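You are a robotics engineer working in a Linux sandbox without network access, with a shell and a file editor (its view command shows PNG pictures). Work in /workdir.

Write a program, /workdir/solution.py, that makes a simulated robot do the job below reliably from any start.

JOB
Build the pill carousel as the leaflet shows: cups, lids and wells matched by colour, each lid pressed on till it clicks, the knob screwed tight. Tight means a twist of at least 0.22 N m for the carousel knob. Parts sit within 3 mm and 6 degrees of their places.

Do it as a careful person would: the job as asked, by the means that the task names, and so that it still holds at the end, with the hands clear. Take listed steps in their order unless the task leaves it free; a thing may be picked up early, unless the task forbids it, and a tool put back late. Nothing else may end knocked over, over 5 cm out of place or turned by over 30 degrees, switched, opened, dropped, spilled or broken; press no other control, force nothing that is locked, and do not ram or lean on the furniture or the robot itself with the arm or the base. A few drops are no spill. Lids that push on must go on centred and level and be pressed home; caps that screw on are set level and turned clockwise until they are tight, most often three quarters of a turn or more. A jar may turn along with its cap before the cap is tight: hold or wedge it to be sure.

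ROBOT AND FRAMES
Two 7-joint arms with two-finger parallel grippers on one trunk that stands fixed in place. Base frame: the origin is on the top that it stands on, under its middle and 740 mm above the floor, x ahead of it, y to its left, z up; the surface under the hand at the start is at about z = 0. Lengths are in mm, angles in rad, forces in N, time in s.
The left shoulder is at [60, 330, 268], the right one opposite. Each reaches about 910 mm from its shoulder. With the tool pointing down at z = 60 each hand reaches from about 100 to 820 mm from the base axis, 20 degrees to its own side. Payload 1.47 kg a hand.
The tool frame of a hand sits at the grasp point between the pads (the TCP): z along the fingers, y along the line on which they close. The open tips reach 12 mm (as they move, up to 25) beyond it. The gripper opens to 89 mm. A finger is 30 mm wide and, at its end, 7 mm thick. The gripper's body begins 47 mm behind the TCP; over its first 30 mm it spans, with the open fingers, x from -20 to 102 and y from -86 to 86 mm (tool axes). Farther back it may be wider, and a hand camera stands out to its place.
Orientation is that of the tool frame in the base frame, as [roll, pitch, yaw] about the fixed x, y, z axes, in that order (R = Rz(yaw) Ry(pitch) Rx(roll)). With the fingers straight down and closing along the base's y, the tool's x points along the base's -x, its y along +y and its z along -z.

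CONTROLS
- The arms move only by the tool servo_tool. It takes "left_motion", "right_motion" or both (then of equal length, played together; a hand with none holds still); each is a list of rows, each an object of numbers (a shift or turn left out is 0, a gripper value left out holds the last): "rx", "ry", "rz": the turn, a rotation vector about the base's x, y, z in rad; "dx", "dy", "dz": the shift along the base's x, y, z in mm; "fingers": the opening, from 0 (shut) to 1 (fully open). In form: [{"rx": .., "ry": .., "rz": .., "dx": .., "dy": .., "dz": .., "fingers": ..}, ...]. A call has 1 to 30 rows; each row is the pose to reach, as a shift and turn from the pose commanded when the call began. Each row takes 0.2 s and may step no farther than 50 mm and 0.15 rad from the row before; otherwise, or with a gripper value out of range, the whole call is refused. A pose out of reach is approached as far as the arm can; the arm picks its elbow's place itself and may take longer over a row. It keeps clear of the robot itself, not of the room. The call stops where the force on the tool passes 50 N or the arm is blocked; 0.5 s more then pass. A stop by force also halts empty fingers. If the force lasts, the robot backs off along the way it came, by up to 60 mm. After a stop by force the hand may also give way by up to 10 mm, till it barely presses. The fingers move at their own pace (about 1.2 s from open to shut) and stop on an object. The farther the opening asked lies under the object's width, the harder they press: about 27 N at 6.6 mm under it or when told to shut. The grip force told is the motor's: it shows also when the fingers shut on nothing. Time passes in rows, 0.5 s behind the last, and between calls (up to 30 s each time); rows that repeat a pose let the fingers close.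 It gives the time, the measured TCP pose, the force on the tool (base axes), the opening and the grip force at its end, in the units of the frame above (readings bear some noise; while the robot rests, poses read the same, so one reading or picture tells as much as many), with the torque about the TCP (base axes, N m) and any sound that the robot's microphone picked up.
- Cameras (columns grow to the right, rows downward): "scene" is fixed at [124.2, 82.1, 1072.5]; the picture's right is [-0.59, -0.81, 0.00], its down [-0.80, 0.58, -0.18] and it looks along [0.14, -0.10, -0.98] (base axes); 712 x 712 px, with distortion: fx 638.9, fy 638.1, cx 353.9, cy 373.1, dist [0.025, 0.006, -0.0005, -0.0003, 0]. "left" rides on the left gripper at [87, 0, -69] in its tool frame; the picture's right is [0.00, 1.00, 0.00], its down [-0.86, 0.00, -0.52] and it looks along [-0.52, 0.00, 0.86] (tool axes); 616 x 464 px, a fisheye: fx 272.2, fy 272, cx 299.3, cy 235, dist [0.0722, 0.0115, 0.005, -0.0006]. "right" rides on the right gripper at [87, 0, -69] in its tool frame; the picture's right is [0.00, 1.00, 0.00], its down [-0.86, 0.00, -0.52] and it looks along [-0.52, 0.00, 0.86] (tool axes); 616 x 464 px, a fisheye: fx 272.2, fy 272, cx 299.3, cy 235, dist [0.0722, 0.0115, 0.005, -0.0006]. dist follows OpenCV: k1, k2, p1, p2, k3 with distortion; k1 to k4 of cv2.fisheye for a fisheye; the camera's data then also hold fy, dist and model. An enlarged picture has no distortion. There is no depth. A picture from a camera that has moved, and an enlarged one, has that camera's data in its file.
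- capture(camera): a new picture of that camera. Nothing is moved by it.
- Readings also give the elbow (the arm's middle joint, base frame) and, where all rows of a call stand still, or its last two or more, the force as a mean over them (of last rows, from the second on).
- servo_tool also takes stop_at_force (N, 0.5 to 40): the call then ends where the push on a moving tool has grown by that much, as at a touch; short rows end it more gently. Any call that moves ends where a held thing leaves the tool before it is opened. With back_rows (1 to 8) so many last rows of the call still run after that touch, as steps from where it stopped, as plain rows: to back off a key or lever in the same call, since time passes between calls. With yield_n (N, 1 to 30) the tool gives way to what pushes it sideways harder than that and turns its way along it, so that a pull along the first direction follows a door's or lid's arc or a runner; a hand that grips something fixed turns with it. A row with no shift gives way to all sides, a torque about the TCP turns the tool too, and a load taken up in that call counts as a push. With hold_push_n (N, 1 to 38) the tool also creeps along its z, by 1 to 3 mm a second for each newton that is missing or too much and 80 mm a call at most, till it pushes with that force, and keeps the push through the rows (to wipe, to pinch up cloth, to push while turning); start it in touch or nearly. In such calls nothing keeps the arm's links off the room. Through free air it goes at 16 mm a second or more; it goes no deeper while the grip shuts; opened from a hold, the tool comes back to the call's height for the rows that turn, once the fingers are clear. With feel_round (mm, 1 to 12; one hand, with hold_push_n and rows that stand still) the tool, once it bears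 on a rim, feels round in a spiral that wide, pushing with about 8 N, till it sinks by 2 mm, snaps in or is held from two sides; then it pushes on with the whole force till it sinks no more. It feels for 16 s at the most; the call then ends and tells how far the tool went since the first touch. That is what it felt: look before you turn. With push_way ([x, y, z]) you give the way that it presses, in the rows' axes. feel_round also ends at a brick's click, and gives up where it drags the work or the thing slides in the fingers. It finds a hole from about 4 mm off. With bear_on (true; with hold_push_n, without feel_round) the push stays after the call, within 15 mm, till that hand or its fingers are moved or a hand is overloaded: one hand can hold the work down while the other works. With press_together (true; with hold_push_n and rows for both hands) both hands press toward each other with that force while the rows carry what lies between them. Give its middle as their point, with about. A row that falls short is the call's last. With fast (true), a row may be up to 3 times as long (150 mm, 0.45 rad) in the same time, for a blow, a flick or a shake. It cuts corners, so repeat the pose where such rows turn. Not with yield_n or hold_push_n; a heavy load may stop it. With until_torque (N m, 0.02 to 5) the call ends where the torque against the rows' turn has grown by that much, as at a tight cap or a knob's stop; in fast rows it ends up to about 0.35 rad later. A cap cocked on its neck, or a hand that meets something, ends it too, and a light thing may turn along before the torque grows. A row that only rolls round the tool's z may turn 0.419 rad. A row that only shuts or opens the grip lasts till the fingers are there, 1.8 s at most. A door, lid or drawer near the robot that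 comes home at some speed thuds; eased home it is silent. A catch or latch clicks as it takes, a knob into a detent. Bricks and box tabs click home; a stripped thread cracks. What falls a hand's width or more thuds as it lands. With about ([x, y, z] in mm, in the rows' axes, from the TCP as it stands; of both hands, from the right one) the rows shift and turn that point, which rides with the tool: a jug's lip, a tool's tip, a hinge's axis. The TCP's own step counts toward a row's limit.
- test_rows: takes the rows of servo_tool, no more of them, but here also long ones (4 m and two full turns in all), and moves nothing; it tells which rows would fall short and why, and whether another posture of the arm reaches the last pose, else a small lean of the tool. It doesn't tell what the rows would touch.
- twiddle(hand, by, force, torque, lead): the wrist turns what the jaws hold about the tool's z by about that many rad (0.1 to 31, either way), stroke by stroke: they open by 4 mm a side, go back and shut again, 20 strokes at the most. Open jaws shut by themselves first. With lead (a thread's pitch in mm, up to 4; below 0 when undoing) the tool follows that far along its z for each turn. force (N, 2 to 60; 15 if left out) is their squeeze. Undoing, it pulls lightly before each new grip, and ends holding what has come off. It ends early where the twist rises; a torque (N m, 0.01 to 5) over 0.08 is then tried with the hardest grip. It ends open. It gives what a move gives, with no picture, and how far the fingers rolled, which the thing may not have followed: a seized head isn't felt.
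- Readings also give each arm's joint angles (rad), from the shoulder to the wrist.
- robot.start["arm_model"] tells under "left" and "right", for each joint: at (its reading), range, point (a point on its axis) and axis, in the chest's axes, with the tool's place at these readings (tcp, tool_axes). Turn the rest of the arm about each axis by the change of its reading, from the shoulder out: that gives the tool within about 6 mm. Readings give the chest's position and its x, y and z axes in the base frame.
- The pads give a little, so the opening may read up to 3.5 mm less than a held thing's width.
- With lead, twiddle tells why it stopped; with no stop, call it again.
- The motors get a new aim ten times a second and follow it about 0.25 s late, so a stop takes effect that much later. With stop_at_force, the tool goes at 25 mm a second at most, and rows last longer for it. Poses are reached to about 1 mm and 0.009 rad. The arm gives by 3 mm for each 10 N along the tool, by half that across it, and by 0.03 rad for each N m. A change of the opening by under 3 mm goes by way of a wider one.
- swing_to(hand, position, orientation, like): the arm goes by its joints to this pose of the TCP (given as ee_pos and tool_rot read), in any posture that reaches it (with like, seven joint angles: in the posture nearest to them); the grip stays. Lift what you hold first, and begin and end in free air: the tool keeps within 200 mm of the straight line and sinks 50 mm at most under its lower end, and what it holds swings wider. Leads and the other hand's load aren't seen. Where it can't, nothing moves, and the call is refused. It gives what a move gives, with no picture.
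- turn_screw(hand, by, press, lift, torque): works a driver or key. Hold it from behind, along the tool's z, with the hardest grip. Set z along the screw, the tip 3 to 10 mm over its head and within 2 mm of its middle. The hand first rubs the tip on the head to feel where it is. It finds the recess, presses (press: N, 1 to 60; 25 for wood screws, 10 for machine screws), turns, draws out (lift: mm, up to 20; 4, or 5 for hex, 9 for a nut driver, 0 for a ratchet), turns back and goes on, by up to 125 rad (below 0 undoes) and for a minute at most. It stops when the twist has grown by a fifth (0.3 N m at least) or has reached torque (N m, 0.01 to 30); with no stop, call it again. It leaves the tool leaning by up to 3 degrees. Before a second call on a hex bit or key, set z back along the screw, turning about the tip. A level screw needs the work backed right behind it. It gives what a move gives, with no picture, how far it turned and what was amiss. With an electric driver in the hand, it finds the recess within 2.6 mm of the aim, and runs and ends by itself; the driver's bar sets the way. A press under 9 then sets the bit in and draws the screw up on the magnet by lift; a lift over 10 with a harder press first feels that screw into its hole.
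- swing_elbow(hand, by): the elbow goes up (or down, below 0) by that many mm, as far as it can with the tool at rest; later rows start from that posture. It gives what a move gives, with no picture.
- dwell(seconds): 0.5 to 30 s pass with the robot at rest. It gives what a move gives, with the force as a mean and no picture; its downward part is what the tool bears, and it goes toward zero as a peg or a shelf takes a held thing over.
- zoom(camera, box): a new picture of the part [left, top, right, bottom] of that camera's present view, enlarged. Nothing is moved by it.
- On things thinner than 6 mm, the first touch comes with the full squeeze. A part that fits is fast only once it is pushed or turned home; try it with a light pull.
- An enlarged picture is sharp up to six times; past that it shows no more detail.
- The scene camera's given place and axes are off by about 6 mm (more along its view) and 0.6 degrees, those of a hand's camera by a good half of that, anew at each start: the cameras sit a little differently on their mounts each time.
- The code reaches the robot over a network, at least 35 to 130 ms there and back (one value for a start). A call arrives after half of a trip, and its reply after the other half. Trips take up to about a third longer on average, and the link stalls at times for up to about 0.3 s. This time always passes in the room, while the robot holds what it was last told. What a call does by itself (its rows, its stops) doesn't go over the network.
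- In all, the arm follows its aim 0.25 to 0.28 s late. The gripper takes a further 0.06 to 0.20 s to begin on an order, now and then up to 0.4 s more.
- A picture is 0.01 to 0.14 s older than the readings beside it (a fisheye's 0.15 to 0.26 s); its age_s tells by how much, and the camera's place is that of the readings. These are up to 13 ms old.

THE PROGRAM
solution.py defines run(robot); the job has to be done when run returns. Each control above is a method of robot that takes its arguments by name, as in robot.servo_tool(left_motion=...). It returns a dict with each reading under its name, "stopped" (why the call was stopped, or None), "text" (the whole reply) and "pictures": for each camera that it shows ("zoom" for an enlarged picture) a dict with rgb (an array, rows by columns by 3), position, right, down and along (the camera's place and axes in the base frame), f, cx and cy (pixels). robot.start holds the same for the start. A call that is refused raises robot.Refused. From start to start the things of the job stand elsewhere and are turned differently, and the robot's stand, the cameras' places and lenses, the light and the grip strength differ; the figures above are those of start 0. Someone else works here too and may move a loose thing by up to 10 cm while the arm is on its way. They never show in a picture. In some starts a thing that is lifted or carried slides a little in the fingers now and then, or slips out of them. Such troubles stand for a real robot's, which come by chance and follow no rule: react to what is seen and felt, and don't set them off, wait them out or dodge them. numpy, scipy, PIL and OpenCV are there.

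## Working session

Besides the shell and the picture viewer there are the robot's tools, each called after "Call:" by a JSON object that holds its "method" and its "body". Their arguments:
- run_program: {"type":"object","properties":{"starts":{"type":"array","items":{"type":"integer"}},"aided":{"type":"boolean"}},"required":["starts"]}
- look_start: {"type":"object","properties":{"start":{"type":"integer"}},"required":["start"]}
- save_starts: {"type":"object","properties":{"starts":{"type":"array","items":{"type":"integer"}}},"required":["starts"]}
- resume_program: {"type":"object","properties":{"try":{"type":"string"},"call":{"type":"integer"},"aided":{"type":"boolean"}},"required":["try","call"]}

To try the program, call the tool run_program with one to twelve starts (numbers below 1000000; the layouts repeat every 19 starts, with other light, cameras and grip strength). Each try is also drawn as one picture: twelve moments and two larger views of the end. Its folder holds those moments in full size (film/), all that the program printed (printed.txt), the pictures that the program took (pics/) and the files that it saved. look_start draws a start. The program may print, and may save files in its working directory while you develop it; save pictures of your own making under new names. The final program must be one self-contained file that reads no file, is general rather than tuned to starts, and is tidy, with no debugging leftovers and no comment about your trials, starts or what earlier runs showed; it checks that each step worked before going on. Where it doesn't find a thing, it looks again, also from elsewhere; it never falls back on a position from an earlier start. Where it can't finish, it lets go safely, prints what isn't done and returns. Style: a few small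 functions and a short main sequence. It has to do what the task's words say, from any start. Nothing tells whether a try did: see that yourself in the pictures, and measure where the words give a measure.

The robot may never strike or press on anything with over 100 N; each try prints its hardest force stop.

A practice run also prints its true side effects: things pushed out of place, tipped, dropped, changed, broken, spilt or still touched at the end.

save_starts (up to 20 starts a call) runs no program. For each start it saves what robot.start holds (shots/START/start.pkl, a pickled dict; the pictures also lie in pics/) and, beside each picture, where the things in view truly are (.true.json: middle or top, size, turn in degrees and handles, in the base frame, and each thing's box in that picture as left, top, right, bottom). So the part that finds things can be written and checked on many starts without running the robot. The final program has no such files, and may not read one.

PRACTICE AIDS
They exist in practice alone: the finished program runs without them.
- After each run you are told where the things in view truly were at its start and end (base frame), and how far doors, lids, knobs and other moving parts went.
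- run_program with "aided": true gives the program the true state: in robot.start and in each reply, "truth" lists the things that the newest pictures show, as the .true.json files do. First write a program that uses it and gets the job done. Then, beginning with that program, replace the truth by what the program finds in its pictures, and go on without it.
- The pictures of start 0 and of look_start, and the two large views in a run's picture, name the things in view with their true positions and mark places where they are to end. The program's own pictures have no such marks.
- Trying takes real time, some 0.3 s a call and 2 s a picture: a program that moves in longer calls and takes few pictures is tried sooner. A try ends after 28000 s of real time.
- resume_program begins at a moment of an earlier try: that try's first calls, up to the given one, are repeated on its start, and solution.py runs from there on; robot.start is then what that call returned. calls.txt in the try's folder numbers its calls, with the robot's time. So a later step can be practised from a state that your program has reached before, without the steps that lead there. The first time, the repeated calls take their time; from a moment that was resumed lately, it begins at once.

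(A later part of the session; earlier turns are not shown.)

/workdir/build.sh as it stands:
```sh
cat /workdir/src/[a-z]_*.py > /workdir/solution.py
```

```bash
cd /workdir; cat src/d_parts.py src/e_room.py
```

```text
# ---------------------------------------------------------------- the parts

SHADES = {   # tint, and brightness against the table; the colours in the wells' order, clockwise
    'red': (1.3, 0.1, -0.2), 'orange': (0.65, 1.15, 0.05), 'yellow': (0.15, 1.55, 0.25), 'green': (-1.0, 0.7, -0.3),
    'blue': (-0.6, -0.65, -0.1), 'purple': (0.55, -0.8, -0.15), 'pink': (0.45, -0.2, 0.4), 'grey': (0, -0.03, -0.1),
    'white': (0, 0, 0.7), 'black': (-0.03, -0.07, -1.0)}
COLOURS = list(SHADES)[:8]
WELL_CIRCLE, DISC_TOP, POST_TOP = 68, 12, 100
COVER_RADIUS, NOTCH_HALF = 92, np.pi / 8


@dataclass(frozen=True)
class Kind:
    name: str
    radius: float   # of its top, where it is gripped
    height: float
    tips: float     # how far over its underside the finger tips stay
    entry: float    # height of its underside where it meets what it goes into or onto
    seat: float     # the same in its place
    edges: tuple    # height, radius and clean side of the circles that outline it


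CUP = Kind('cup', 17, 42, 21, 28, 14, ((41.4, 16.85, FAR), (42.1, 14.1, NEAR), (1.4, 16.8, NEAR)))
LID = Kind('lid', 20.3, 13, 2.3, 56, 46, ((12.4, 20.25, BOTH), (1, 20.1, NEAR)))
SLEEVE = Kind('sleeve', 12, 52, 30, POST_TOP, 14, ((52, 12, BOTH), (0, 12, NEAR)))
COVER = Kind('cover', 16, 25, 7, POST_TOP, 66, ((25, 16, BOTH),))
KNOB = Kind('knob', 16.7, 21, 6, POST_TOP, 98.4, ((21, 16.7, FAR), (0, 16.7, NEAR)))


def shade(view, centre, radius):
    """Tint and brightness of a level ring in a view, against the table round it."""
    around = heading(np.arange(24) * np.pi / 12)[None]
    ring, table = view.sample(centre + radius * around)[0], view.sample(centre * (1, 1, 0) + (radius + 28) * around)[0]
    return np.r_[np.median(tint(ring), axis=0) - view.hand.white, np.log((np.median(ring.mean(1)) + 1) / (np.median(table.mean(1)) + 1))]


@dataclass(eq=False)
class Part:
    kind: Kind
    colour: str
    pose: np.ndarray = None   # of the middle of its underside; the cover's yaw points at its notch

    def __str__(self):
        return f'the {self.colour} {self.kind.name}'

    def outline(self):
        return outline([(0, 0, *edge) for edge in self.kind.edges])

    def cylinders(self):
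        if self.pose is None:
            return []
        x, y, z = self.pose[:3]
        return [(x, y, self.kind.radius, z + self.kind.height)] + [(x, y, COVER_RADIUS, z + 4)] * (self.kind is COVER)

    def colour_error(self, views, foot):
        """How far the look of a top over this foot is from this part's."""
        centre, radius = foot + self.kind.height * UP, self.kind.radius - (1.5 if self.kind is CUP else 4)
        shades = [shade(view, centre, radius) for view in views
                  if view.sample(centre[None, None], view.unhidden) and np.linalg.norm(view.eye - centre) < 750]
        return np.linalg.norm((np.median(shades, axis=0) - SHADES[self.colour]) * (1, 1, 0.6)) if shades else 9

    def notch(self, view, pose):
        """The yaw at which the light rim of the cover's notch shows best."""
        def brightness(shift, yaw):
            sides = [np.linspace(46, 88, 15)[:, None] * heading(angle) + shift * heading(angle + np.pi / 2) + 2 * UP
                     for angle in (-NOTCH_HALF, NOTCH_HALF)]
            return np.log(view.sample(placed(np.array(sides), np.r_[pose[:3], yaw, pose[4:]])).min(-1) + 10)

        return max(np.radians(np.arange(-180, 180, 0.5)), key=lambda yaw: np.clip(
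            brightness(0, yaw) - np.maximum(brightness(-2.5, yaw), brightness(2.5, yaw)), -0.1, 0.2).sum())

    def locate(self, view, pose, free=(0, 1)):
        """The part's exact pose in a close view, near this pose; None if it is not there."""
        for shift in (0, 0, 0), (4, 0, 0), (-4, 0, 0), (0, 4, 0), (0, -4, 0):
            found, share = fit_outline(view, self.outline(), pose + np.r_[shift, 0, 0, 0], list(free))
            error = self.colour_error([view], found[:3])
            self.note = (round(float(share), 2), round(float(error), 2))  #DBG
            if share > 0.5 and (error < 1 or view.hand.held is self):
                return found
        return None


def find_parts(views, wanted, known, points):
    """Gives the wanted parts the places on this grid that suit their shape and colour best, apart from known ones."""
    offers, taken = [], [cylinder for thing in known for cylinder in thing.cylinders()]
    for kind in {part.kind for part in wanted}:
        evidence = ring_evidence(views, points, *((COVER_RADIUS, 2) if kind is COVER else (kind.radius, kind.height)))
        for strength, foot in peaks(evidence, points, 0.3)[:40]:
            offers += [(strength - 0.5 * part.colour_error(views, foot), part, foot) for part in wanted if part.kind is kind]
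    for merit, part, foot in sorted(offers, key=lambda offer: -offer[0]):
        if merit > 0.1 and part.pose is None and all(np.hypot(x - foot[0], y - foot[1]) > r + 10 for x, y, r, _ in taken):
            part.pose = np.r_[foot, 0, 0, 0]
            taken += part.cylinders()
            part.merit = merit  #DBG


class Base:
    """The carousel's base with the parts fitted to it; its own x axis points at the red well."""

    def __init__(self):
        self.pose, self.fitted = np.zeros(6), []

    @staticmethod
    def spot(colour):
        """The well of a colour, or else the post, in the base's own axes."""
        return WELL_CIRCLE * heading(-COLOURS.index(colour) * np.pi / 4) if colour in COLOURS else np.zeros(3)

    def seat(self, part):
        """The pose in which a part belongs."""
        return np.r_[placed(self.spot(part.colour) + part.kind.seat * UP, self.pose), self.pose[3:]]

    def rim(self, colour):
        """The circles that show of a well or the post, or of what is on it; the first is the outer rim."""
        x, y, _ = self.spot(colour)
        for part in self.fitted[::-1]:
            if part.colour == colour:
                return [(x, y, z + part.kind.seat, radius, side) for z, radius, side in part.kind.edges if z > 5]
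        return [(x, y, 27.5, 20.7, FAR), (x, y, 25.8, 17.55, NEAR)] if colour in COLOURS else []

    def outline(self):
        return outline([(0, 0, DISC_TOP, 105.7, FAR)] + [circle for colour in (*COLOURS, 'white') for circle in self.rim(colour)])

    def cylinders(self):
        wells = [(*placed(self.spot(colour), self.pose)[:2], 20.7, 30) for colour in COLOURS]
        on_it = [cylinder for part in self.fitted for cylinder in replace(part, pose=self.seat(part)).cylinders()]
        return [(*self.pose[:2], 106, DISC_TOP), (*self.pose[:2], 5, POST_TOP)] + wells + on_it

    def colour_error(self, view, pose):
        """How far the rims' colours, for this pose, are from what they should be."""
        around = heading(np.arange(12) * np.pi / 6)
        rims = np.array([(x, y, z) + (radius - 1.5) * around for x, y, z, radius, _ in (self.rim(c)[0] for c in COLOURS)])
        tints = np.array([SHADES[colour][:2] for colour in COLOURS])[:, None]
        return np.linalg.norm(tint(view.sample(placed(rims, pose))) - view.hand.white - tints, axis=-1).mean()

    def locate(self, view, free=(0, 1, 3)):
        """The base's pose in a view: where it was, else nearby; None if it is not in sight."""
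        pose, share = fit_outline(view, self.outline(), self.pose, list(free))
        if share < 0.7 or self.colour_error(view, pose) > 0.7:
            points = grid(self.pose[:2] - 250, self.pose[:2] + 250, 2)
            anew = np.r_[points.reshape(-1, 3)[ring_evidence([view], points, 106, DISC_TOP).argmax()], 0, 0, 0]
            anew, _ = fit_outline(view, outline([(0, 0, DISC_TOP, 105.7, FAR)]), anew, [k for k in free if k < 3], (5, 3))
            anew[3] = min(np.radians(np.arange(-180, 180)), key=lambda yaw: self.colour_error(view, np.r_[anew[:3], yaw, 0, 0]))
            pose, share = max((pose, share), fit_outline(view, self.outline(), anew, list(free), (2, 1.5, 1.2, 1.2)),
                              key=lambda fit: fit[1] - self.colour_error(view, fit[0]))
        self.note = (round(float(share), 2), round(float(self.colour_error(view, pose)), 2))  #DBG
        return pose if share > 0.3 else None


def calibrate(hand, views, base):
    """Fits the camera's mount, and the base's pose, so that these views of the base agree."""
    shape, given = base.outline(), hand.mount.copy()
    poses = [base.locate(view, free=(0, 1, 2, 3)) for view in views]
    if len(views) < 3 or any(pose is None for pose in poses):
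        return False

    def errors(values):
        hand.mount, base.pose[[0, 1, 3]] = values[:6], values[6:]
        return np.concatenate([misfit(view, found, base.pose) for view, found in zip(views, edges)]
                              + [(hand.mount - given) * np.repeat([0.03, 20], 3)])

    values = np.r_[given, poses[0][[0, 1, 3]]]
    for spread in (2, 0.25):
        edges = [find_edges(view, shape, pose, 1.2) for view, pose in zip(views, poses)]
        values = least_squares(errors, values, loss='cauchy', f_scale=spread, x_scale=[1, 1, 1, .004, .004, .004, 1, 1, .01]).x
        poses = [base.pose] * len(views)
    errors(values)
    print('  mount', hand.name, (hand.mount - given) * np.repeat([1, 1000], 3), base.pose, np.array([(abs(misfit(view, found, base.pose)) < 0.4).sum() / found[-1] for view, found in zip(views, edges)]))  #DBG
    hand.white = np.median(tint(views[0].sample(placed(30 * heading(np.arange(24.0))[None] + DISC_TOP * UP, base.pose))[0]), axis=0)
    return all((abs(misfit(view, found, base.pose)) < 0.4).sum() > 0.5 * found[-1] for view, found in zip(views, edges))


# ---------------------------------------------------------------- the room

FIXTURES = [(60, 330, 63, 14), (60, -330, 63, 14), (-10, 330, 35, 70), (-10, -330, 35, 70),   # the arms' feet
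            (0, 0, 58, 30), (10, 0, 45, 115), (55, 0, 40, 115), (-20, 0, 45, 1000), (-80, 0, 45, 1000)]   # the mast


class Room:
    """What a hand may not hit: the walls round the table, and upright cylinders (x, y, radius, top) on it."""
    STEP, LEVELS = 8, np.arange(0, 300, 20)

    def __init__(self, views, things):
        self.points = grid((-160, -1000), (1000, 1000), self.STEP)
        self.free = np.zeros((len(self.LEVELS), *self.points.shape[:2]), bool)
        self.things, self.clutter = things, None
        self.carve(views)
        _, labels, sizes, _ = cv2.connectedComponentsWithStats(self.free[0].astype(np.uint8))
        table = self.points[labels == 1 + sizes[1:, cv2.CC_STAT_AREA].argmax()]
        self.back, self.right = table[:, 0].max(), table[:, 1].min()
        self.list_clutter()

    def carve(self, views):
        """Frees the space through which these views see bare table."""
        for view in views:
            table = view.table()
            self.free |= [view.sample(self.points + level * UP, table) > 0 for level in self.LEVELS]

    def list_clutter(self):
        """Turns what stands on the table, apart from the parts and the robot, into cylinders."""
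        x, y = self.points[..., 0], self.points[..., 1]
        top = np.cumprod(~self.free, axis=0).sum(0) * 20.0 * (x < self.back - 16) * (y > self.right + 16)
        for px, py, radius, height in [c for thing in self.things for c in thing.cylinders()]:
            distance = np.hypot(x - px, y - py)
            top[(distance < radius + 10) | (distance < radius + height + 10) & (top < height + 30)] = 0
        from_arm = np.hypot(x - 60, abs(y) - 330)
        top[from_arm < 220] = top[from_arm < 220].clip(0, 120)
        top[(from_arm < 90) | (x < 100) & (abs(y) < 70)] = 0

        def broad(cells, size):
            return cv2.morphologyEx(cells.astype(np.uint8), cv2.MORPH_OPEN, np.ones(size), borderValue=0)

        leaflet = cv2.dilate(broad((top > 0) & (x > 400) & (y < 200), (7, 37)), np.ones((3, 9))) * (top > 0)
        top[leaflet > 0] = (np.cumsum(leaflet, 0) * self.STEP * 2.3).clip(0, 300)[leaflet > 0]   # it leans back
        boxes = broad((top > 0) & (leaflet == 0) & (x > 150) & (from_arm > 220), (17, 17))
        top[cv2.dilate(boxes, np.ones((19, 7))) > 0] = 300   # a box may have a clear lid that stands open
        cells = np.dstack([x - self.STEP / 2, y - self.STEP / 2, 0 * x + self.STEP, cv2.dilate(top, np.ones((2, 2)))])
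        self.clutter = cells[::2, ::2][cells[::2, ::2, 3] > 0]

    def clearance(self, balls, without=None):
        """The least distance from these balls to the walls and to the things on the table."""
        things = np.vstack([self.clutter, FIXTURES, *(c for thing in self.things if thing is not without for c in thing.cylinders())])
        things = things[((things[:, :2] + things[:, 2:3] > balls[:, :2].min(0) - 80)
                         & (things[:, :2] - things[:, 2:3] < balls[:, :2].max(0) + 80)).all(1)]
        beside = np.linalg.norm(balls[:, None, :2] - things[:, :2], axis=-1) - things[:, 2]
        above = balls[:, 2:3] - things[:, 3]
        apart = np.hypot(beside.clip(0), above.clip(0)) + np.maximum(beside, above).clip(None, 0)
        walls = np.minimum(self.back - balls[:, 0], balls[:, 1] - self.right)
        return (np.minimum(apart.min(1, initial=np.inf), walls) - balls[:, 3]).min()
```

```bash
cd /workdir; cat src/f_hand.py src/g_job.py src/i_knob.py src/z_exp.py
```

```text
# ---------------------------------------------------------------- moving

HOVER = 175   # height of the TCP on its way: what it carries clears the post and the clutter
ROOMY = 12    # more clearance than this is of no further use


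class Hand:
    """One arm with its gripper and camera."""

    def __init__(self, job, name):
        self.job, self.name, self.side = job, name, 1 if name == 'right' else -1
        self.shoulder = np.array([60.0, -330 * self.side, 268])
        self.limits = np.array(job.robot.start['arm_model'][name]['range'])
        self.lens = lens = job.robot.start['pictures'][name]
        camera = self.axes.T @ np.c_[lens['right'], lens['down'], lens['along']]
        self.mount = np.r_[(lens['position'] - self.position) @ self.axes, Rotation.from_matrix(camera).as_rotvec()]
        self.first_view = View(self, lens)
        work_area = grid((150, -450), (500, 300), 10)
        seen = self.first_view.sample(work_area, self.first_view.unhidden) > 0
        self.table_tint = np.median(tint(self.first_view.sample(work_area)[seen]), axis=0)
        self.white = np.zeros(2)
        self.held, self.grip = None, None   # the part in the hand, and its place and yaw against the tool
        self.rest = self.joints             # the posture in which this arm waits while the other works
        self.commanded = self.position, self.axes

    def reading(self, what):
        return np.array(self.job.reply[f'{self.name}_{what}'], float)

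    position = property(lambda self: self.reading('ee_pos'))
    axes = property(lambda self: Rotation.from_euler('xyz', self.reading('tool_rot')).as_matrix())
    joints = property(lambda self: self.reading('joint angles'))
    gap = property(lambda self: float(self.reading('finger_gap')))
    yaw = property(lambda self: bearing(-self.axes[:, 0]))
    other = property(lambda self: next(hand for hand in self.job.hands if hand is not self))

    def balls(self, q, gap=None):
        """The arm and the gripper in a posture."""
        axes, position = joint_frames(self, q)[-1]
        return np.vstack([arm_balls(self, q), gripper_balls(position, axes, self.gap if gap is None else gap)])

    def load_balls(self, q):
        """What the hand holds, in a posture."""
        axes, position = joint_frames(self, q)[-1]
        foot, radius = position + axes @ self.grip[:3], self.held.kind.radius
        rim = [np.r_[foot + (COVER_RADIUS - 5) * heading(angle), 8] for angle in np.arange(0, 6.2, 0.25)]
        return np.array([np.r_[foot + radius * UP / 2, radius]] + rim * (self.held.kind is COVER))

    def clearance(self, q, gap=None, without=None):
        """How far the arm in this posture keeps from the room, from itself and from the other arm."""
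        balls = self.balls(q, gap)
        balls[:3 * len(LINKS), 3] += 8
        return min(ROOMY, self.job.room.clearance(balls[6:], without), ball_distance(balls[27:], balls[:12]) + 8,
                   ball_distance(balls, self.other.balls(self.other.rest)) - 5)

    def way_clearance(self, postures):
        steps = [q for a, b in zip(postures, postures[1:]) for q in np.linspace(a, b, 2 + int(abs(b - a).max() / 0.08))]
        return min([self.clearance(q) for q in steps] + [self.job.room.clearance(self.load_balls(q)) for q in steps if self.held])

    def tucked(self, q):
        """The posture with the hand drawn in toward the shoulder, at the bearing and roll of this one."""
        way = heading(bearing(joint_frames(self, q)[-1][1] - self.shoulder))
        position = self.shoulder * (1, 1, 0) + TUCKED[0] * way + TUCKED[1] * UP
        return np.r_[posture(self, position, pointing_down(bearing(-way)))[:6], q[6]]

    def travel(self, goal):
        """Swings to a posture, directly if that way is clear, else with the hand drawn in."""
        self.other.retire()
        start = self.joints
        enough = min(self.way_clearance([start, start]), self.way_clearance([goal, goal]), 9) - 4
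        out, back = self.tucked(start), self.tucked(goal)
        ways = [goal], [out, goal], [back, goal], [out, back, goal]
        way = next((way for way in ways if self.way_clearance([start, *way]) > enough), None)
        if way is None:
            raise Trouble(f'the {self.name} arm has no clear way')
        for q in way:
            axes, position = joint_frames(self, q)[-1]
            self.job.call('swing_to', hand=self.name, position=position.tolist(), like=q.tolist(),
                          orientation=Rotation.from_matrix(axes).as_euler('xyz').tolist())
            self.commanded = position, axes
            if abs(self.joints - q).max() > 0.3: print('  swing', self.name, q, self.joints, len(way), self.job.reply['stopped'])  #DBG
            if np.linalg.norm(self.position - position) > 10:
                raise Trouble(f'the {self.name} arm stopped on its way')

    def visit(self, position, yaw):
        """Goes to a pose with the fingers down, if it is clear; tells whether it did."""
        q = posture(self, position, pointing_down(yaw))
        if q is not None and self.clearance(q) > 5:
            self.travel(q)
            return True
        return False

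    def choose_rest(self):
        """Waits from now on with the hand drawn in, as far to its own side as the walls allow."""
        for way in heading(-self.side * np.arange(0.7, -0.5, -0.1)):
            q = posture(self, self.shoulder * (1, 1, 0) + TUCKED[0] * way + TUCKED[1] * UP, pointing_down(bearing(-way)))
            if self.job.room.clearance(self.balls(q)[6:]) > 20:
                self.travel(q)
                break
        self.rest = self.joints

    def retire(self):
        if abs(self.joints - self.rest).max() > 0.1:
            self.travel(self.rest)
            self.rest = self.joints

    def move(self, position=None, axes=None, gap=None, step=40, pause=0, **options):
        """Moves the TCP in a straight line, in rows of this step, and sets the opening; gives the reply."""
        goal = [old if new is None else new.copy() for old, new in zip(self.commanded, (position, axes))]
        shift, turn = goal[0] - self.commanded[0], Rotation.from_matrix(goal[1] @ self.commanded[1].T).as_rotvec()
        count = int(np.clip(max(np.linalg.norm(shift) / step, np.linalg.norm(turn) / 0.12) + 1, 1, 30 - pause))
        rows = [dict(zip(('dx', 'dy', 'dz', 'rx', 'ry', 'rz'), (np.r_[shift, turn] * min(k / count, 1)).tolist()))
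                for k in range(1, count + pause + 1)]
        if gap is not None:
            rows = [dict(row, fingers=min(gap / 89, 1)) for row in rows]
        before = self.commanded[0], self.joints  #DBG
        reply = self.job.call('servo_tool', **{f'{self.name}_motion': rows}, **options)
        self.job.moves.append((self.name, reply['time'], shift, turn, len(rows), options, *before, self.position, self.joints, bool(reply['stopped']), self.reading('wrist_force')))  #DBG
        self.commanded = (self.position, self.axes) if reply['stopped'] or 'hold_push_n' in options else goal
        return reply

    def lift(self):
        self.move(np.r_[self.commanded[0][:2], max(HOVER, self.position[2])], step=20)

    def look(self, centre=None, radius=None):
        """A whole picture, or an enlarged one of a ball of this radius."""
        self.job.settle()
        self.job.calls += 1  #DBG
        if centre is None:
            return View(self, self.job.robot.capture(camera=self.name)['pictures'][self.name])
        wide = View(self, self.lens)
        middle, half = wide.pixels(centre), 1.1 * self.lens['f'] * radius / np.linalg.norm(centre - wide.eye)
        size = self.lens['rgb'].shape[1::-1]
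        box = np.r_[np.clip(middle - half, 0, np.subtract(size, 60)), np.clip(middle + half, 60, size)]
        return View(self, self.job.robot.zoom(camera=self.name, box=box.astype(int).tolist())['pictures']['zoom'])


class Job:
    """The robot, its latest readings and what it knows of the table."""

    def __init__(self, robot):
        self.robot, self.reply, self.settled = robot, robot.start, True
        self.hands = [Hand(self, 'right'), Hand(self, 'left')]
        self.base, self.room = Base(), Room([hand.first_view for hand in self.hands], [])
        order = 'green yellow orange red grey pink purple blue'.split()
        self.loose = [Part(kind, colour) for kind in (CUP, LID) for colour in order]
        self.loose += [Part(SLEEVE, 'white'), Part(COVER, 'white'), Part(KNOB, 'black')]
        self.log, self.moves, self.calls = [], [], 0  #DBG

    def call(self, control, **arguments):
        self.calls += 1  #DBG
        try:
            self.reply, self.settled = getattr(self.robot, control)(**arguments), control == 'dwell'
        except self.robot.Refused as refusal:
            raise Trouble(f'{control} was refused: {refusal}') from None
        for line in self.reply['text'].split('\n'):  #DBG
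            if not line.startswith(('left_', 'right_', 'time', 'chest', 'left joints', 'right joints', 'hardest', 'stops so')) and 'grew' not in line: print('   >', self.reply['time'], control, line[:200])  #DBG
        return self.reply

    def settle(self):
        if not self.settled:
            self.call('dwell', seconds=0.5)

    def table_grid(self):
        return grid((-130, self.room.right), (self.room.back, self.base.pose[1] + 620), 2)


# ---------------------------------------------------------------- the knob

def hold_base(job, hand):
    """Presses the base's rim onto the table with the shut finger tips, between two wells; gives the way back."""
    plans = []
    for index, swivel in product(range(8), (0, 0.4, -0.4, 0.8, -0.8)):
        outward = heading(job.base.pose[3] + (index + 0.5) * np.pi / 4)
        axes = pointing_down(bearing(-outward), -0.65)
        touch = job.base.pose[:3] + 100 * outward + DISC_TOP * UP - axes @ (15, 0, FINGER_TIP)
        low, high = (posture(hand, touch - back * axes[:, 2], axes, swivel) for back in (0, 170))
        if low is not None and high is not None:
            room = min(hand.clearance(q, 0, job.base) for q in (low, (low + high) / 2, high))
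            plans += [(3 * abs(swivel) + abs(low[4]) + abs(low[5] - 0.6) - room, index, touch, high)] * int(room > 4)
    if not plans:
        raise Trouble(f'the {hand.name} hand has no room to hold the base')
    *_, touch, high = min(plans, key=lambda plan: plan[:2])
    print('  hold', [(round(p[0], 1), p[1]) for p in plans], touch, high)  #DBG
    hand.move(gap=0)
    hand.travel(high)
    away, along = hand.commanded[0], hand.commanded[1][:, 2]
    hand.move(touch - 100 * along, step=20)
    for goal, must_touch in (touch - 4 * along, False), (touch - 4 * along - 8 * UP, True):
        if bool(hand.move(goal, step=4, stop_at_force=5)['stopped']) != must_touch:
            hand.move(away, step=20)
            raise Trouble(f'the {hand.name} hand does not find the rim of the base')
    hand.move(pause=8, hold_push_n=15, push_way=[0, 0, -1], bear_on=True)
    print('  holding', hand.position - touch, hand.reading('wrist_force'))  #DBG
    return away


def dump(v, tag, part=None, pose=None, fitted=None):
    return dict(tag=tag, hand=v.hand.name, tcp=v.tcp, axes=v.axes, gap=v.gap, lens=v.lens, part=part and (part.kind.name, part.colour), pose=None if pose is None else pose.copy(), fitted=fitted)


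def save_state(job, name):
    index = {id(p): k for k, p in enumerate(job.parts)}
    print('-- call', job.calls, 'state', name)
    pickle.dump(dict(calls=job.calls, reply={k: v for k, v in job.reply.items() if k != 'pictures'}, base=job.base.pose, fitted=[index[id(p)] for p in job.base.fitted], poses=[p.pose for p in job.parts],
                     room=(job.room.back, job.room.right, job.room.clutter),
                     hands=[(h.mount, h.white, h.rest, h.grip, h.commanded, h.held and index[id(h.held)]) for h in job.hands]), open(f'state_{name}.pkl', 'wb'))


def load_state(robot, folder, name):
    class Proxy:
        start = pickle.load(open(f'/workdir/runs/{folder}/views.pkl', 'rb'))['start']
        def __getattr__(self, what): return getattr(robot, what)
    job, S = Job(Proxy()), pickle.load(open(f'/workdir/runs/{folder}/state_{name}.pkl', 'rb'))
    job.parts = list(job.loose)
    job.reply, job.calls, job.base.pose, job.base.fitted, job.settled = S['reply'], S['calls'], S['base'], [job.parts[k] for k in S['fitted']], False
    for p, pose in zip(job.parts, S['poses']): p.pose = pose
    job.loose = [p for p in job.parts if p not in job.base.fitted]
    job.room.back, job.room.right, job.room.clutter = S['room']
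    job.room.things = [job.base, *job.parts]
    for h, (h.mount, h.white, h.rest, h.grip, h.commanded, held) in zip(job.hands, S['hands']): h.held = None if held is None else job.parts[held]
    return job


RESUME = None


def run(robot):
    t0 = time.time()
    job = load_state(robot, *RESUME) if RESUME else Job(robot)
    try:
        if not RESUME:
            job.parts = list(job.loose)
            survey(job)
        while job.loose:
            save_state(job, len(job.base.fitted))
            fit(job, job.loose[0])
            job.loose.pop(0)
        save_state(job, 19)
    except Trouble as trouble:
        print('TROUBLE', trouble)
    finally:
        print('\n' * 3000, job.reply['time'], time.time() - t0)
        pickle.dump(dict(start=job.robot.start, views=job.log, moves=job.moves, mounts={h.name: (h.mount, h.white) for h in job.hands}, base=job.base.pose), open('views.pkl', 'wb'))
```

```bash
cd /workdir; cat src/h_steps.py; cat off.py ed.py mkexp.sh
```

```text
# ---------------------------------------------------------------- looking round

def look_round(hand):
    """Whole pictures from high over this arm's side of the table, the last from its resting place."""
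    views = []
    for inward, reach, look in (1.0, TUCKED[0], np.pi), (0.2, 420, 1.6):
        way = hand.side * inward
        if hand.visit(hand.shoulder * (1, 1, 0) + reach * heading(way) + TUCKED[1] * UP, way - hand.side * look):
            views.append(hand.look())
    hand.retire()
    return views + [hand.look()]


def look_at_base(hand, base):
    """Close views of the base from several sides and heights, and whole pictures from the higher ones."""
    close, whole = [], []
    for turn, aside, height in (0, 50, 250), (1.6, -50, HOVER), (-1.0, -50, HOVER), (-2.4, 50, 220):
        yaw = bearing(hand.shoulder - base.pose[:3]) + turn
        inward = heading(bearing(hand.shoulder - base.pose[:3]))
        if any(hand.visit(base.pose[:3] + aside * heading(yaw + np.pi / 2) + nearer * inward + height * UP, yaw)
               for nearer in (0, 50, 100)):
            close.append(hand.look(base.pose[:3] + DISC_TOP * UP, 115))
            whole += [hand.look()] if height > HOVER else []
    return close, whole


def spot_base(job, views):
    """Puts the base where these whole pictures show its outline best."""
    points = grid((50, job.room.right), (job.room.back, 500), 3)
    job.base.pose[:3] = points.reshape(-1, 3)[ring_evidence(views, points, 106, DISC_TOP).argmax()]


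def map_table(job, views):
    """Finds the loose parts and the clutter in these whole pictures."""
    for part in job.loose:
        part.pose = None
    find_parts(views, job.loose, [job.base], job.table_grid())
    job.room = Room(views, [job.base, *job.loose])


def survey(job):
    """Finds the base, calibrates both cameras on it, and maps the table."""
    views = [hand.first_view for hand in job.hands]
    for hand in job.hands:
        hand.choose_rest()
    for hand in job.hands:
        views += look_round(hand)
    job.room = Room(views, [])
    spot_base(job, views)
    map_table(job, views)
    for hand in job.hands:
        for _ in range(3):
            close, whole = look_at_base(hand, job.base)
            if calibrate(hand, close, job.base):
                break
            spot_base(job, look_round(hand))
        else:
            raise Trouble(f'the {hand.name} camera does not find the base')
        views += whole
    map_table(job, views)
    job.log += [dump(view, 'survey') for view in views]  #DBG
    print('  found', ' '.join(f'{p.colour[:2]}{p.kind.name[0]}:' + (f'{p.merit:.2f}' if p.pose is not None else 'NONE') for p in job.loose))  #DBG


def search(job, part):
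    """Looks for a part that is not where it was thought to be: from where the hands are, then from elsewhere."""
    part.pose = None
    others = [thing for thing in job.room.things if thing is not part]
    working = [hand for hand in job.hands if abs(hand.joints - hand.rest).max() > 0.1]
    views = []
    for take in ([lambda hand=hand: [hand.look()] for hand in working]
                 + [lambda hand=hand: look_round(hand) for hand in job.hands]
                 + [lambda hand=hand: look_at_base(hand, job.base)[1] for hand in job.hands]):
        views += take()
        find_parts(views, [part], others, job.table_grid())
        if part.pose is not None:
            print('  search found', part, part.pose, len(views), part.merit)  #DBG
            return
    raise Trouble(f'{part} is not to be found')


# ---------------------------------------------------------------- taking a part

YAWS = np.radians(np.arange(0, 360, 15))
OVER_PARTS = 60   # finger tips at this height clear every loose part


def grasp_pose(kind, foot, yaw, tilt):
    """The tool's pose that grips a part standing on this foot."""
    axes = pointing_down(yaw, tilt)
    tips = foot + (kind.tips + 15 * abs(np.sin(tilt))) * UP + 18 * axes[:, 2] * (1, 1, 0)
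    return tips - FINGER_TIP * axes[:, 2], axes


def approaches(hand, part, pose, tilt=0.0):
    """The clear ways down to a part in this pose: for each yaw's index, its cost and the posture above it."""
    ways = {}
    for (index, yaw), swivel in product(enumerate(YAWS + pose[3]), (0, 0.4, -0.4, 0.8, -0.8)):
        position, axes = grasp_pose(part.kind, pose[:3], yaw, tilt)
        if index in ways and ways[index][0] < 6 * abs(swivel) - ROOMY + 2:
            continue
        low, high = (posture(hand, np.r_[position[:2], z], axes, swivel) for z in (position[2], HOVER))
        if low is not None and high is not None:
            room = min(hand.clearance(q, 2 * part.kind.radius + 14, part) for q in (low, (low + high) / 2, high))
            cost = 6 * abs(swivel) + 0.5 * abs(high[6]) - room
            if room > 1.5 and (index not in ways or cost < ways[index][0]):
                ways[index] = cost, high
    return ways


def plan_carry(job, part, goal, tilt):
    """The cheapest way to carry a part to a pose with this tilt: its cost, the hand and the posture to start from."""
    plans = []
    for hand in job.hands:
        takes = approaches(hand, part, part.pose, tilt)
        puts = approaches(hand, part, goal, tilt) if takes else {}
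        effort = np.linalg.norm(part.pose[:3] - hand.shoulder) / 100 + 2 * (abs(hand.joints - hand.rest).max() < 0.1)
        plans += [(takes[a][0] + puts[b][0] + effort, hand, takes[a][1]) for a, b in product(takes, puts)
                  if a == b or part.kind is not COVER]
    return min(plans, key=lambda plan: plan[0], default=None)


def free_spots(job, part):
    """Poses on the table with room round them and in easy reach, the nearest to the part first."""
    points = grid((180, job.room.right), (520, job.base.pose[1] + 420), 25).reshape(-1, 3)
    radius = max(r for _, _, r, _ in Part(part.kind, part.colour, np.zeros(6)).cylinders())
    spots = [point for point in points if min(np.linalg.norm(point[:2] - hand.shoulder[:2]) for hand in job.hands) > 270
             and min(job.room.clearance(np.array([[*point[:2], z, radius]]), part) for z in (5, 60)) > 32]
    here = job.base.pose[:3] if part.pose is None else part.pose[:3]
    return [np.r_[spot, 0, 0, 0] for spot in sorted(spots, key=lambda spot: np.linalg.norm(spot - here))]


def choose_carry(job, part):
    """Hand, posture and goal for the next carry: to its seat if a hand can do that upright, else to a free spot."""
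    plan = plan_carry(job, part, job.base.seat(part), 0)
    if plan and plan[0] < 0:
        return *plan[1:], None
    plans = [(*plan, None)] if plan else []
    for tilt in 0, -0.25, 0.25, -0.45, 0.45, -0.6, 0.6:
        for spot in free_spots(job, part)[:12:4]:
            aside = plan_carry(job, part, spot, tilt)
            if aside and plan_carry(job, replace(part, pose=spot), job.base.seat(part), 0):
                plans.append((aside[0] + 6 + 10 * abs(tilt), *aside[1:], spot))
                break
    if not plans:
        raise Trouble(f'no hand can reach {part}')
    return min(plans, key=lambda plan: plan[0])[1:]


def check_held(hand):
    part = hand.held
    if not -4 < hand.gap - 2 * part.kind.radius < 2:
        hand.held = None
        raise Trouble(f'{part} is not in the fingers')


def sight(hand, part, radius):
    """Measures a part's pose anew from close by."""
    view = hand.look(part.pose[:3] + part.kind.height * UP / 2, radius)
    hand.job.log.append(dump(view, 'take', part, part.pose))  #DBG
    part.pose = part.locate(view, part.pose)
    if part.pose is None:
        raise Trouble(f'{part} is not where it was')
    return view


def take(job, part):
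    """Picks a part up; gives the hand, and the free spot to set it on if it cannot go to its seat at once."""
    if part.pose is None:
        search(job, part)
    hand, above, spot = choose_carry(job, part)
    hand.travel(above)
    if part.kind is COVER:
        view = sight(hand, part, 105)
        part.pose[3] = part.notch(view, part.pose)
        hand, above, spot = choose_carry(job, part)
        hand.travel(above)
    axes = joint_frames(hand, above)[-1][0]
    yaw, tilt = bearing(-axes[:, 0]), np.arcsin(axes[2, 0])
    position, _ = grasp_pose(part.kind, part.pose[:3], yaw, tilt)
    hand.move(position + (OVER_PARTS - part.kind.tips) * UP, gap=2 * part.kind.radius + 14, step=20, pause=2)
    sight(hand, part, 40)
    position, _ = grasp_pose(part.kind, part.pose[:3], yaw, tilt)
    for over in part.kind.height - part.kind.tips + 4, 0:
        if hand.move(position + over * UP, step=4, stop_at_force=5)['stopped']:
            raise Trouble(f'the fingers met something on the way down to {part}')
    hand.move(gap=0)
    across = hand.axes[:, 1] * ((part.pose[:3] - hand.position) @ hand.axes[:, 1])
    hand.held, hand.grip = part, np.r_[(part.pose[:3] - across - hand.position) @ hand.axes, part.pose[3] - hand.yaw]
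    print(f'{job.reply["time"]:.0f} take', part, hand.name, part.pose[:4], part.note, 'tilt %.2f' % tilt, 'gap', hand.gap, 'grip', hand.grip[:3], 'across %.1f' % np.linalg.norm(across), spot)  #DBG
    part.pose = None
    check_held(hand)
    hand.lift()
    check_held(hand)
    return hand, spot


def go_above(hand, goal):
    """Carries the held part over a pose, with the tilt that it was taken with."""
    part = hand.held
    ways = approaches(hand, part, goal, np.arcsin(hand.axes[2, 0]) if abs(hand.axes[2, 0]) > 0.1 else 0)
    if part.kind is COVER and goal[2] > 0:
        index = round(-hand.grip[3] / YAWS[1]) % len(YAWS)
        ways = {index: ways[index]} if index in ways else {}
    if not ways:
        raise Trouble(f'the {hand.name} hand has no room to put {part} down')
    hand.travel(min(ways.values(), key=lambda way: way[0] + 0.5 * abs(way[1][6] - hand.joints[6]))[1])
    check_held(hand)


def let_go(hand):
    hand.move(gap=hand.gap + 13, pause=2)
    hand.held = None
    hand.lift()


def set_down(hand, spot):
    """Sets the held part on a free spot of the table."""
    part = hand.held
    go_above(hand, spot)
    position = spot[:3] - hand.axes @ hand.grip[:3]
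    hand.move(position + 12 * UP)
    hand.move(position - 2 * UP, step=2, stop_at_force=3)
    part.pose = np.r_[spot[:3], hand.yaw + hand.grip[3], 0, 0]
    let_go(hand)


# ---------------------------------------------------------------- fitting a part

def look_for_base(job, hand):
    """Locates the base from where the hand is; gives the view."""
    for view in (hand.look(job.base.pose[:3] + 35 * UP, radius) for radius in (112, 260)):
        pose = job.base.locate(view)
        job.log.append(dump(view, 'base', None, job.base.pose, len(job.base.fitted)))  #DBG
        if pose is not None:
            job.base.pose = pose
            return view
    raise Trouble('the base is not in sight')


def aim(job, hand):
    """Goes over the held part's seat and measures both; gives the tool's pose that has the part seated."""
    part, base = hand.held, job.base
    for _ in range(3):
        planned = base.seat(part)
        go_above(hand, planned)
        view = look_for_base(job, hand)
        seat = base.seat(part)
        if np.linalg.norm(seat[:2] - planned[:2]) < 10 and abs(wrap(seat[3] - planned[3])) < 0.1:
            break
    if part.kind is LID:
        cup = fit_outline(view, outline(base.rim(part.colour)), base.pose, [0, 1], (1.5, 1))[0]
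        print('     cup off', cup[:2] - base.pose[:2])  #DBG
        seat[:2] += cup[:2] - base.pose[:2]
    expected = np.r_[hand.position + hand.axes @ hand.grip[:3], hand.yaw + hand.grip[3], 0, 0]
    view = hand.look(expected[:3] + part.kind.height * UP / 2, 100 if part.kind is COVER else 38)
    job.log.append(dump(view, 'held', part, expected))  #DBG
    pose = part.locate(view, expected, free=(0, 1, 2))
    print('     base', base.pose[[0, 1, 3]], base.note, 'held', part.note, None if pose is None else np.r_[(pose[:3] - expected[:3]) @ hand.axes, np.degrees(np.r_[pose[4:], 0] @ hand.axes)[:2]])  #DBG
    pose = np.r_[pose[:2], expected[2:]] if pose is not None and part.kind in (CUP, LID) else expected  #DBG
    turn = turn_z(wrap(seat[3] - pose[3]) * (part.kind is COVER))
    return seat[:3] - turn @ (pose[:3] - hand.position), turn @ hand.axes


def insert(job, hand):
    """Lowers the held part into or onto its seat and presses it home."""
    part, kind = hand.held, hand.held.kind
    position, axes = aim(job, hand)
    hand.move(position + (kind.entry - kind.seat + 15) * UP, pointing_down(bearing(-axes[:, 0])), step=20)
    for _ in range(3):
        reply = hand.move(position - (5 if kind is LID else 2) * UP, step=2, stop_at_force=15 if kind is LID else 5)
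        print('     in', hand.position - position, hand.reading('wrist_force'), bool(reply['stopped']))  #DBG
        if hand.position[2] - position[2] < 1.5:
            return
        reply = hand.move(pause=8, hold_push_n=10, feel_round=3)
        print('     felt', hand.position - position, hand.reading('wrist_force'))  #DBG
        position[:2] = hand.position[:2]
    raise Trouble(f'{part} does not go home')


def check_seated(job, hand, part):
    """Looks whether the part that was let go sits in its place."""
    view = look_for_base(job, hand)
    seat = job.base.seat(part)
    pose = part.locate(view, seat, free=(0, 1, 2))
    print('     seated', None if pose is None else (pose - seat)[:3], part.note, 'notch %.1f' % np.degrees(wrap(part.notch(view, seat) - seat[3])) if part.kind is COVER else '')  #DBG


def empty_hands(job):
    """Raises the hands; what one still holds is set down on the table."""
    for hand in job.hands:
        if hand.held:
            hand.lift()
            set_down(hand, free_spots(job, hand.held)[0])
        elif hand.position[2] < HOVER - 5:
            let_go(hand)


def fit(job, part):
    """Brings a part to its seat, beginning anew when something goes wrong."""
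    for _ in range(7):
        try:
            hand, spot = take(job, part)
            if spot is not None:
                set_down(hand, spot)
                continue
            insert(job, hand)
            job.base.fitted.append(part)
            if part.kind is KNOB: return  #DBG
            let_go(hand)
            check_seated(job, hand, part)
            return
        except Trouble as trouble:
            print('AGAIN', trouble)  #DBG
            empty_hands(job)
    raise Trouble(f'{part} could not be fitted')


# offline helpers
import glob, types, pickle, numpy as np, geo
from PIL import Image
SRC=''.join(open(f).read() for f in sorted(glob.glob('/workdir/src/[a-y]_*.py')))
exec(compile(SRC,'all','exec'))
class FakeRobot:
    class Refused(Exception): pass
    def __init__(s,st): s.start=st
def load_run(path):
    D=pickle.load(open(path+'/views.pkl','rb')); job=Job(FakeRobot(D['start'])); H={h.name:h for h in job.hands}; V=[]
    for d in D['views']:
        v=View(H[d['hand']],d['lens']); v.tcp,v.axes,v.gap,v.tag=d['tcp'],d['axes'],d['gap'],d['tag']; V.append(v)
    return job,V
def save(ims,cols,name='v/a.png',scale=1):
    ims=[np.clip(i,0,255).astype(np.uint8) for i in ims]; h=max(i.shape[0] for i in ims); w=max(i.shape[1] for i in ims)
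    M=np.zeros((h*((len(ims)+cols-1)//cols),w*cols,3),np.uint8)
    for k,i in enumerate(ims): M[k//cols*h:k//cols*h+i.shape[0],k%cols*w:k%cols*w+i.shape[1]]=i if i.ndim==3 else i[...,None]
    Image.fromarray(cv2.resize(M,None,fx=scale,fy=scale,interpolation=cv2.INTER_AREA)).save(name)
def show_room(room):
    im=np.zeros((580,1000,3),np.uint8)
    for x,y,r,t in room.clutter: cv2.circle(im,(int((1000-y)/2),int((1000-x)/2)),4,[int(c) for c in cv2.applyColorMap(np.uint8([[t*0.85]]),cv2.COLORMAP_JET)[0,0,::-1]],-1)
    for x,y,r,t in [c for p in room.things for c in p.cylinders()]+FIXTURES: cv2.circle(im,(int((1000-y)/2),int((1000-x)/2)),int(r/2),(255,255,255),1)
    cv2.line(im,(int((1000-room.right)/2),0),(int((1000-room.right)/2),600),(255,255,255)); cv2.line(im,(0,int((1000-room.back)/2)),(1000,int((1000-room.back)/2)),(255,255,255))
    return im
class KinRobot(FakeRobot):
    def __init__(s,st): s.start=st; s.r=dict(st); s.log=[]
    def swing_to(s,hand,position,orientation,like):
        s.r=dict(s.r); s.r[hand+'_ee_pos']=position; s.r[hand+'_tool_rot']=orientation; s.r[hand+'_joint angles']=like; s.log.append((hand,np.round(position))); return s.r
    def dwell(s,seconds): return s.r
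def calibrated(s):
    path,mounts,pose=pickle.load(open('cal.pkl','rb'))[s]; job,V=load_run(path)
    for h,m in zip(job.hands[::-1],mounts): h.mount=m
    base=Base(); base.pose=pose
    return job,[h.first_view for h in job.hands]+[v for v in V if v.tag=='survey'],base
KINDS=dict(cup=CUP,lid=LID,sleeve=SLEEVE,cover=COVER,knob=KNOB)
def load_log(path):
    D=pickle.load(open(path+'/views.pkl','rb')); job=Job(FakeRobot(D['start'])); H={h.name:h for h in job.hands}; V=[]
    for n,(m,w) in D['mounts'].items(): H[n].mount,H[n].white=m,w
    job.base.pose=D['base']; job.D=D
    for d in D['views']:
        v=View(H[d['hand']],d['lens']); v.tcp,v.axes,v.gap,v.tag=d['tcp'],d['axes'],d['gap'],d['tag']; v.pose=d['pose']; v.fitted=d['fitted']
        v.part=d['part'] and Part(KINDS[d['part'][0]],d['part'][1]); V.append(v)
    return job,V
def draw(view,shape,pose,size=400,gain=1.5,reach=None):
    im=np.clip(view.lens['rgb']*gain,0,255).astype(np.uint8); k=size/max(im.shape[:2]); im=cv2.resize(im,None,fx=k,fy=k,interpolation=cv2.INTER_AREA if k<1 else cv2.INTER_CUBIC)
    points,outward,side=shape; here=placed(points,pose); facing=((placed(points+outward,pose)-here)*(here-view.eye)).sum(1)
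    for p in view.pixels(here[facing*side>=0]):
        x,y=((p+0.5)*k-0.5).round().astype(int)
        if 0<=x<im.shape[1] and 0<=y<im.shape[0]: im[y,x]=(0,255,255)
    return im
exec(open('/workdir/src/z_exp.py').read().split('RESUME = None')[0])
def state(folder,name): return load_state(FakeRobot(None),folder,name)
def sub(f,a,b,n=1):
    f='/workdir/src/'+f
    s=open(f).read(); assert s.count(a)>=1,(f,a); open(f,'w').write(s.replace(a,b) if n==0 else s.replace(a,b,n))
def between(f,a,b,new):
    f='/workdir/src/'+f
    s=open(f).read(); i=s.index(a); j=len(s) if b is None else s.index(b,i+1); open(f,'w').write(s[:i]+new+s[j:])
# usage: mkexp.sh folder state expfile
sh build.sh; echo "RESUME = ('$1', $2)" >> solution.py; [ -n "$3" ] && cat $3 >> solution.py; python -c "import ast;ast.parse(open('solution.py').read());print('ok')"
```

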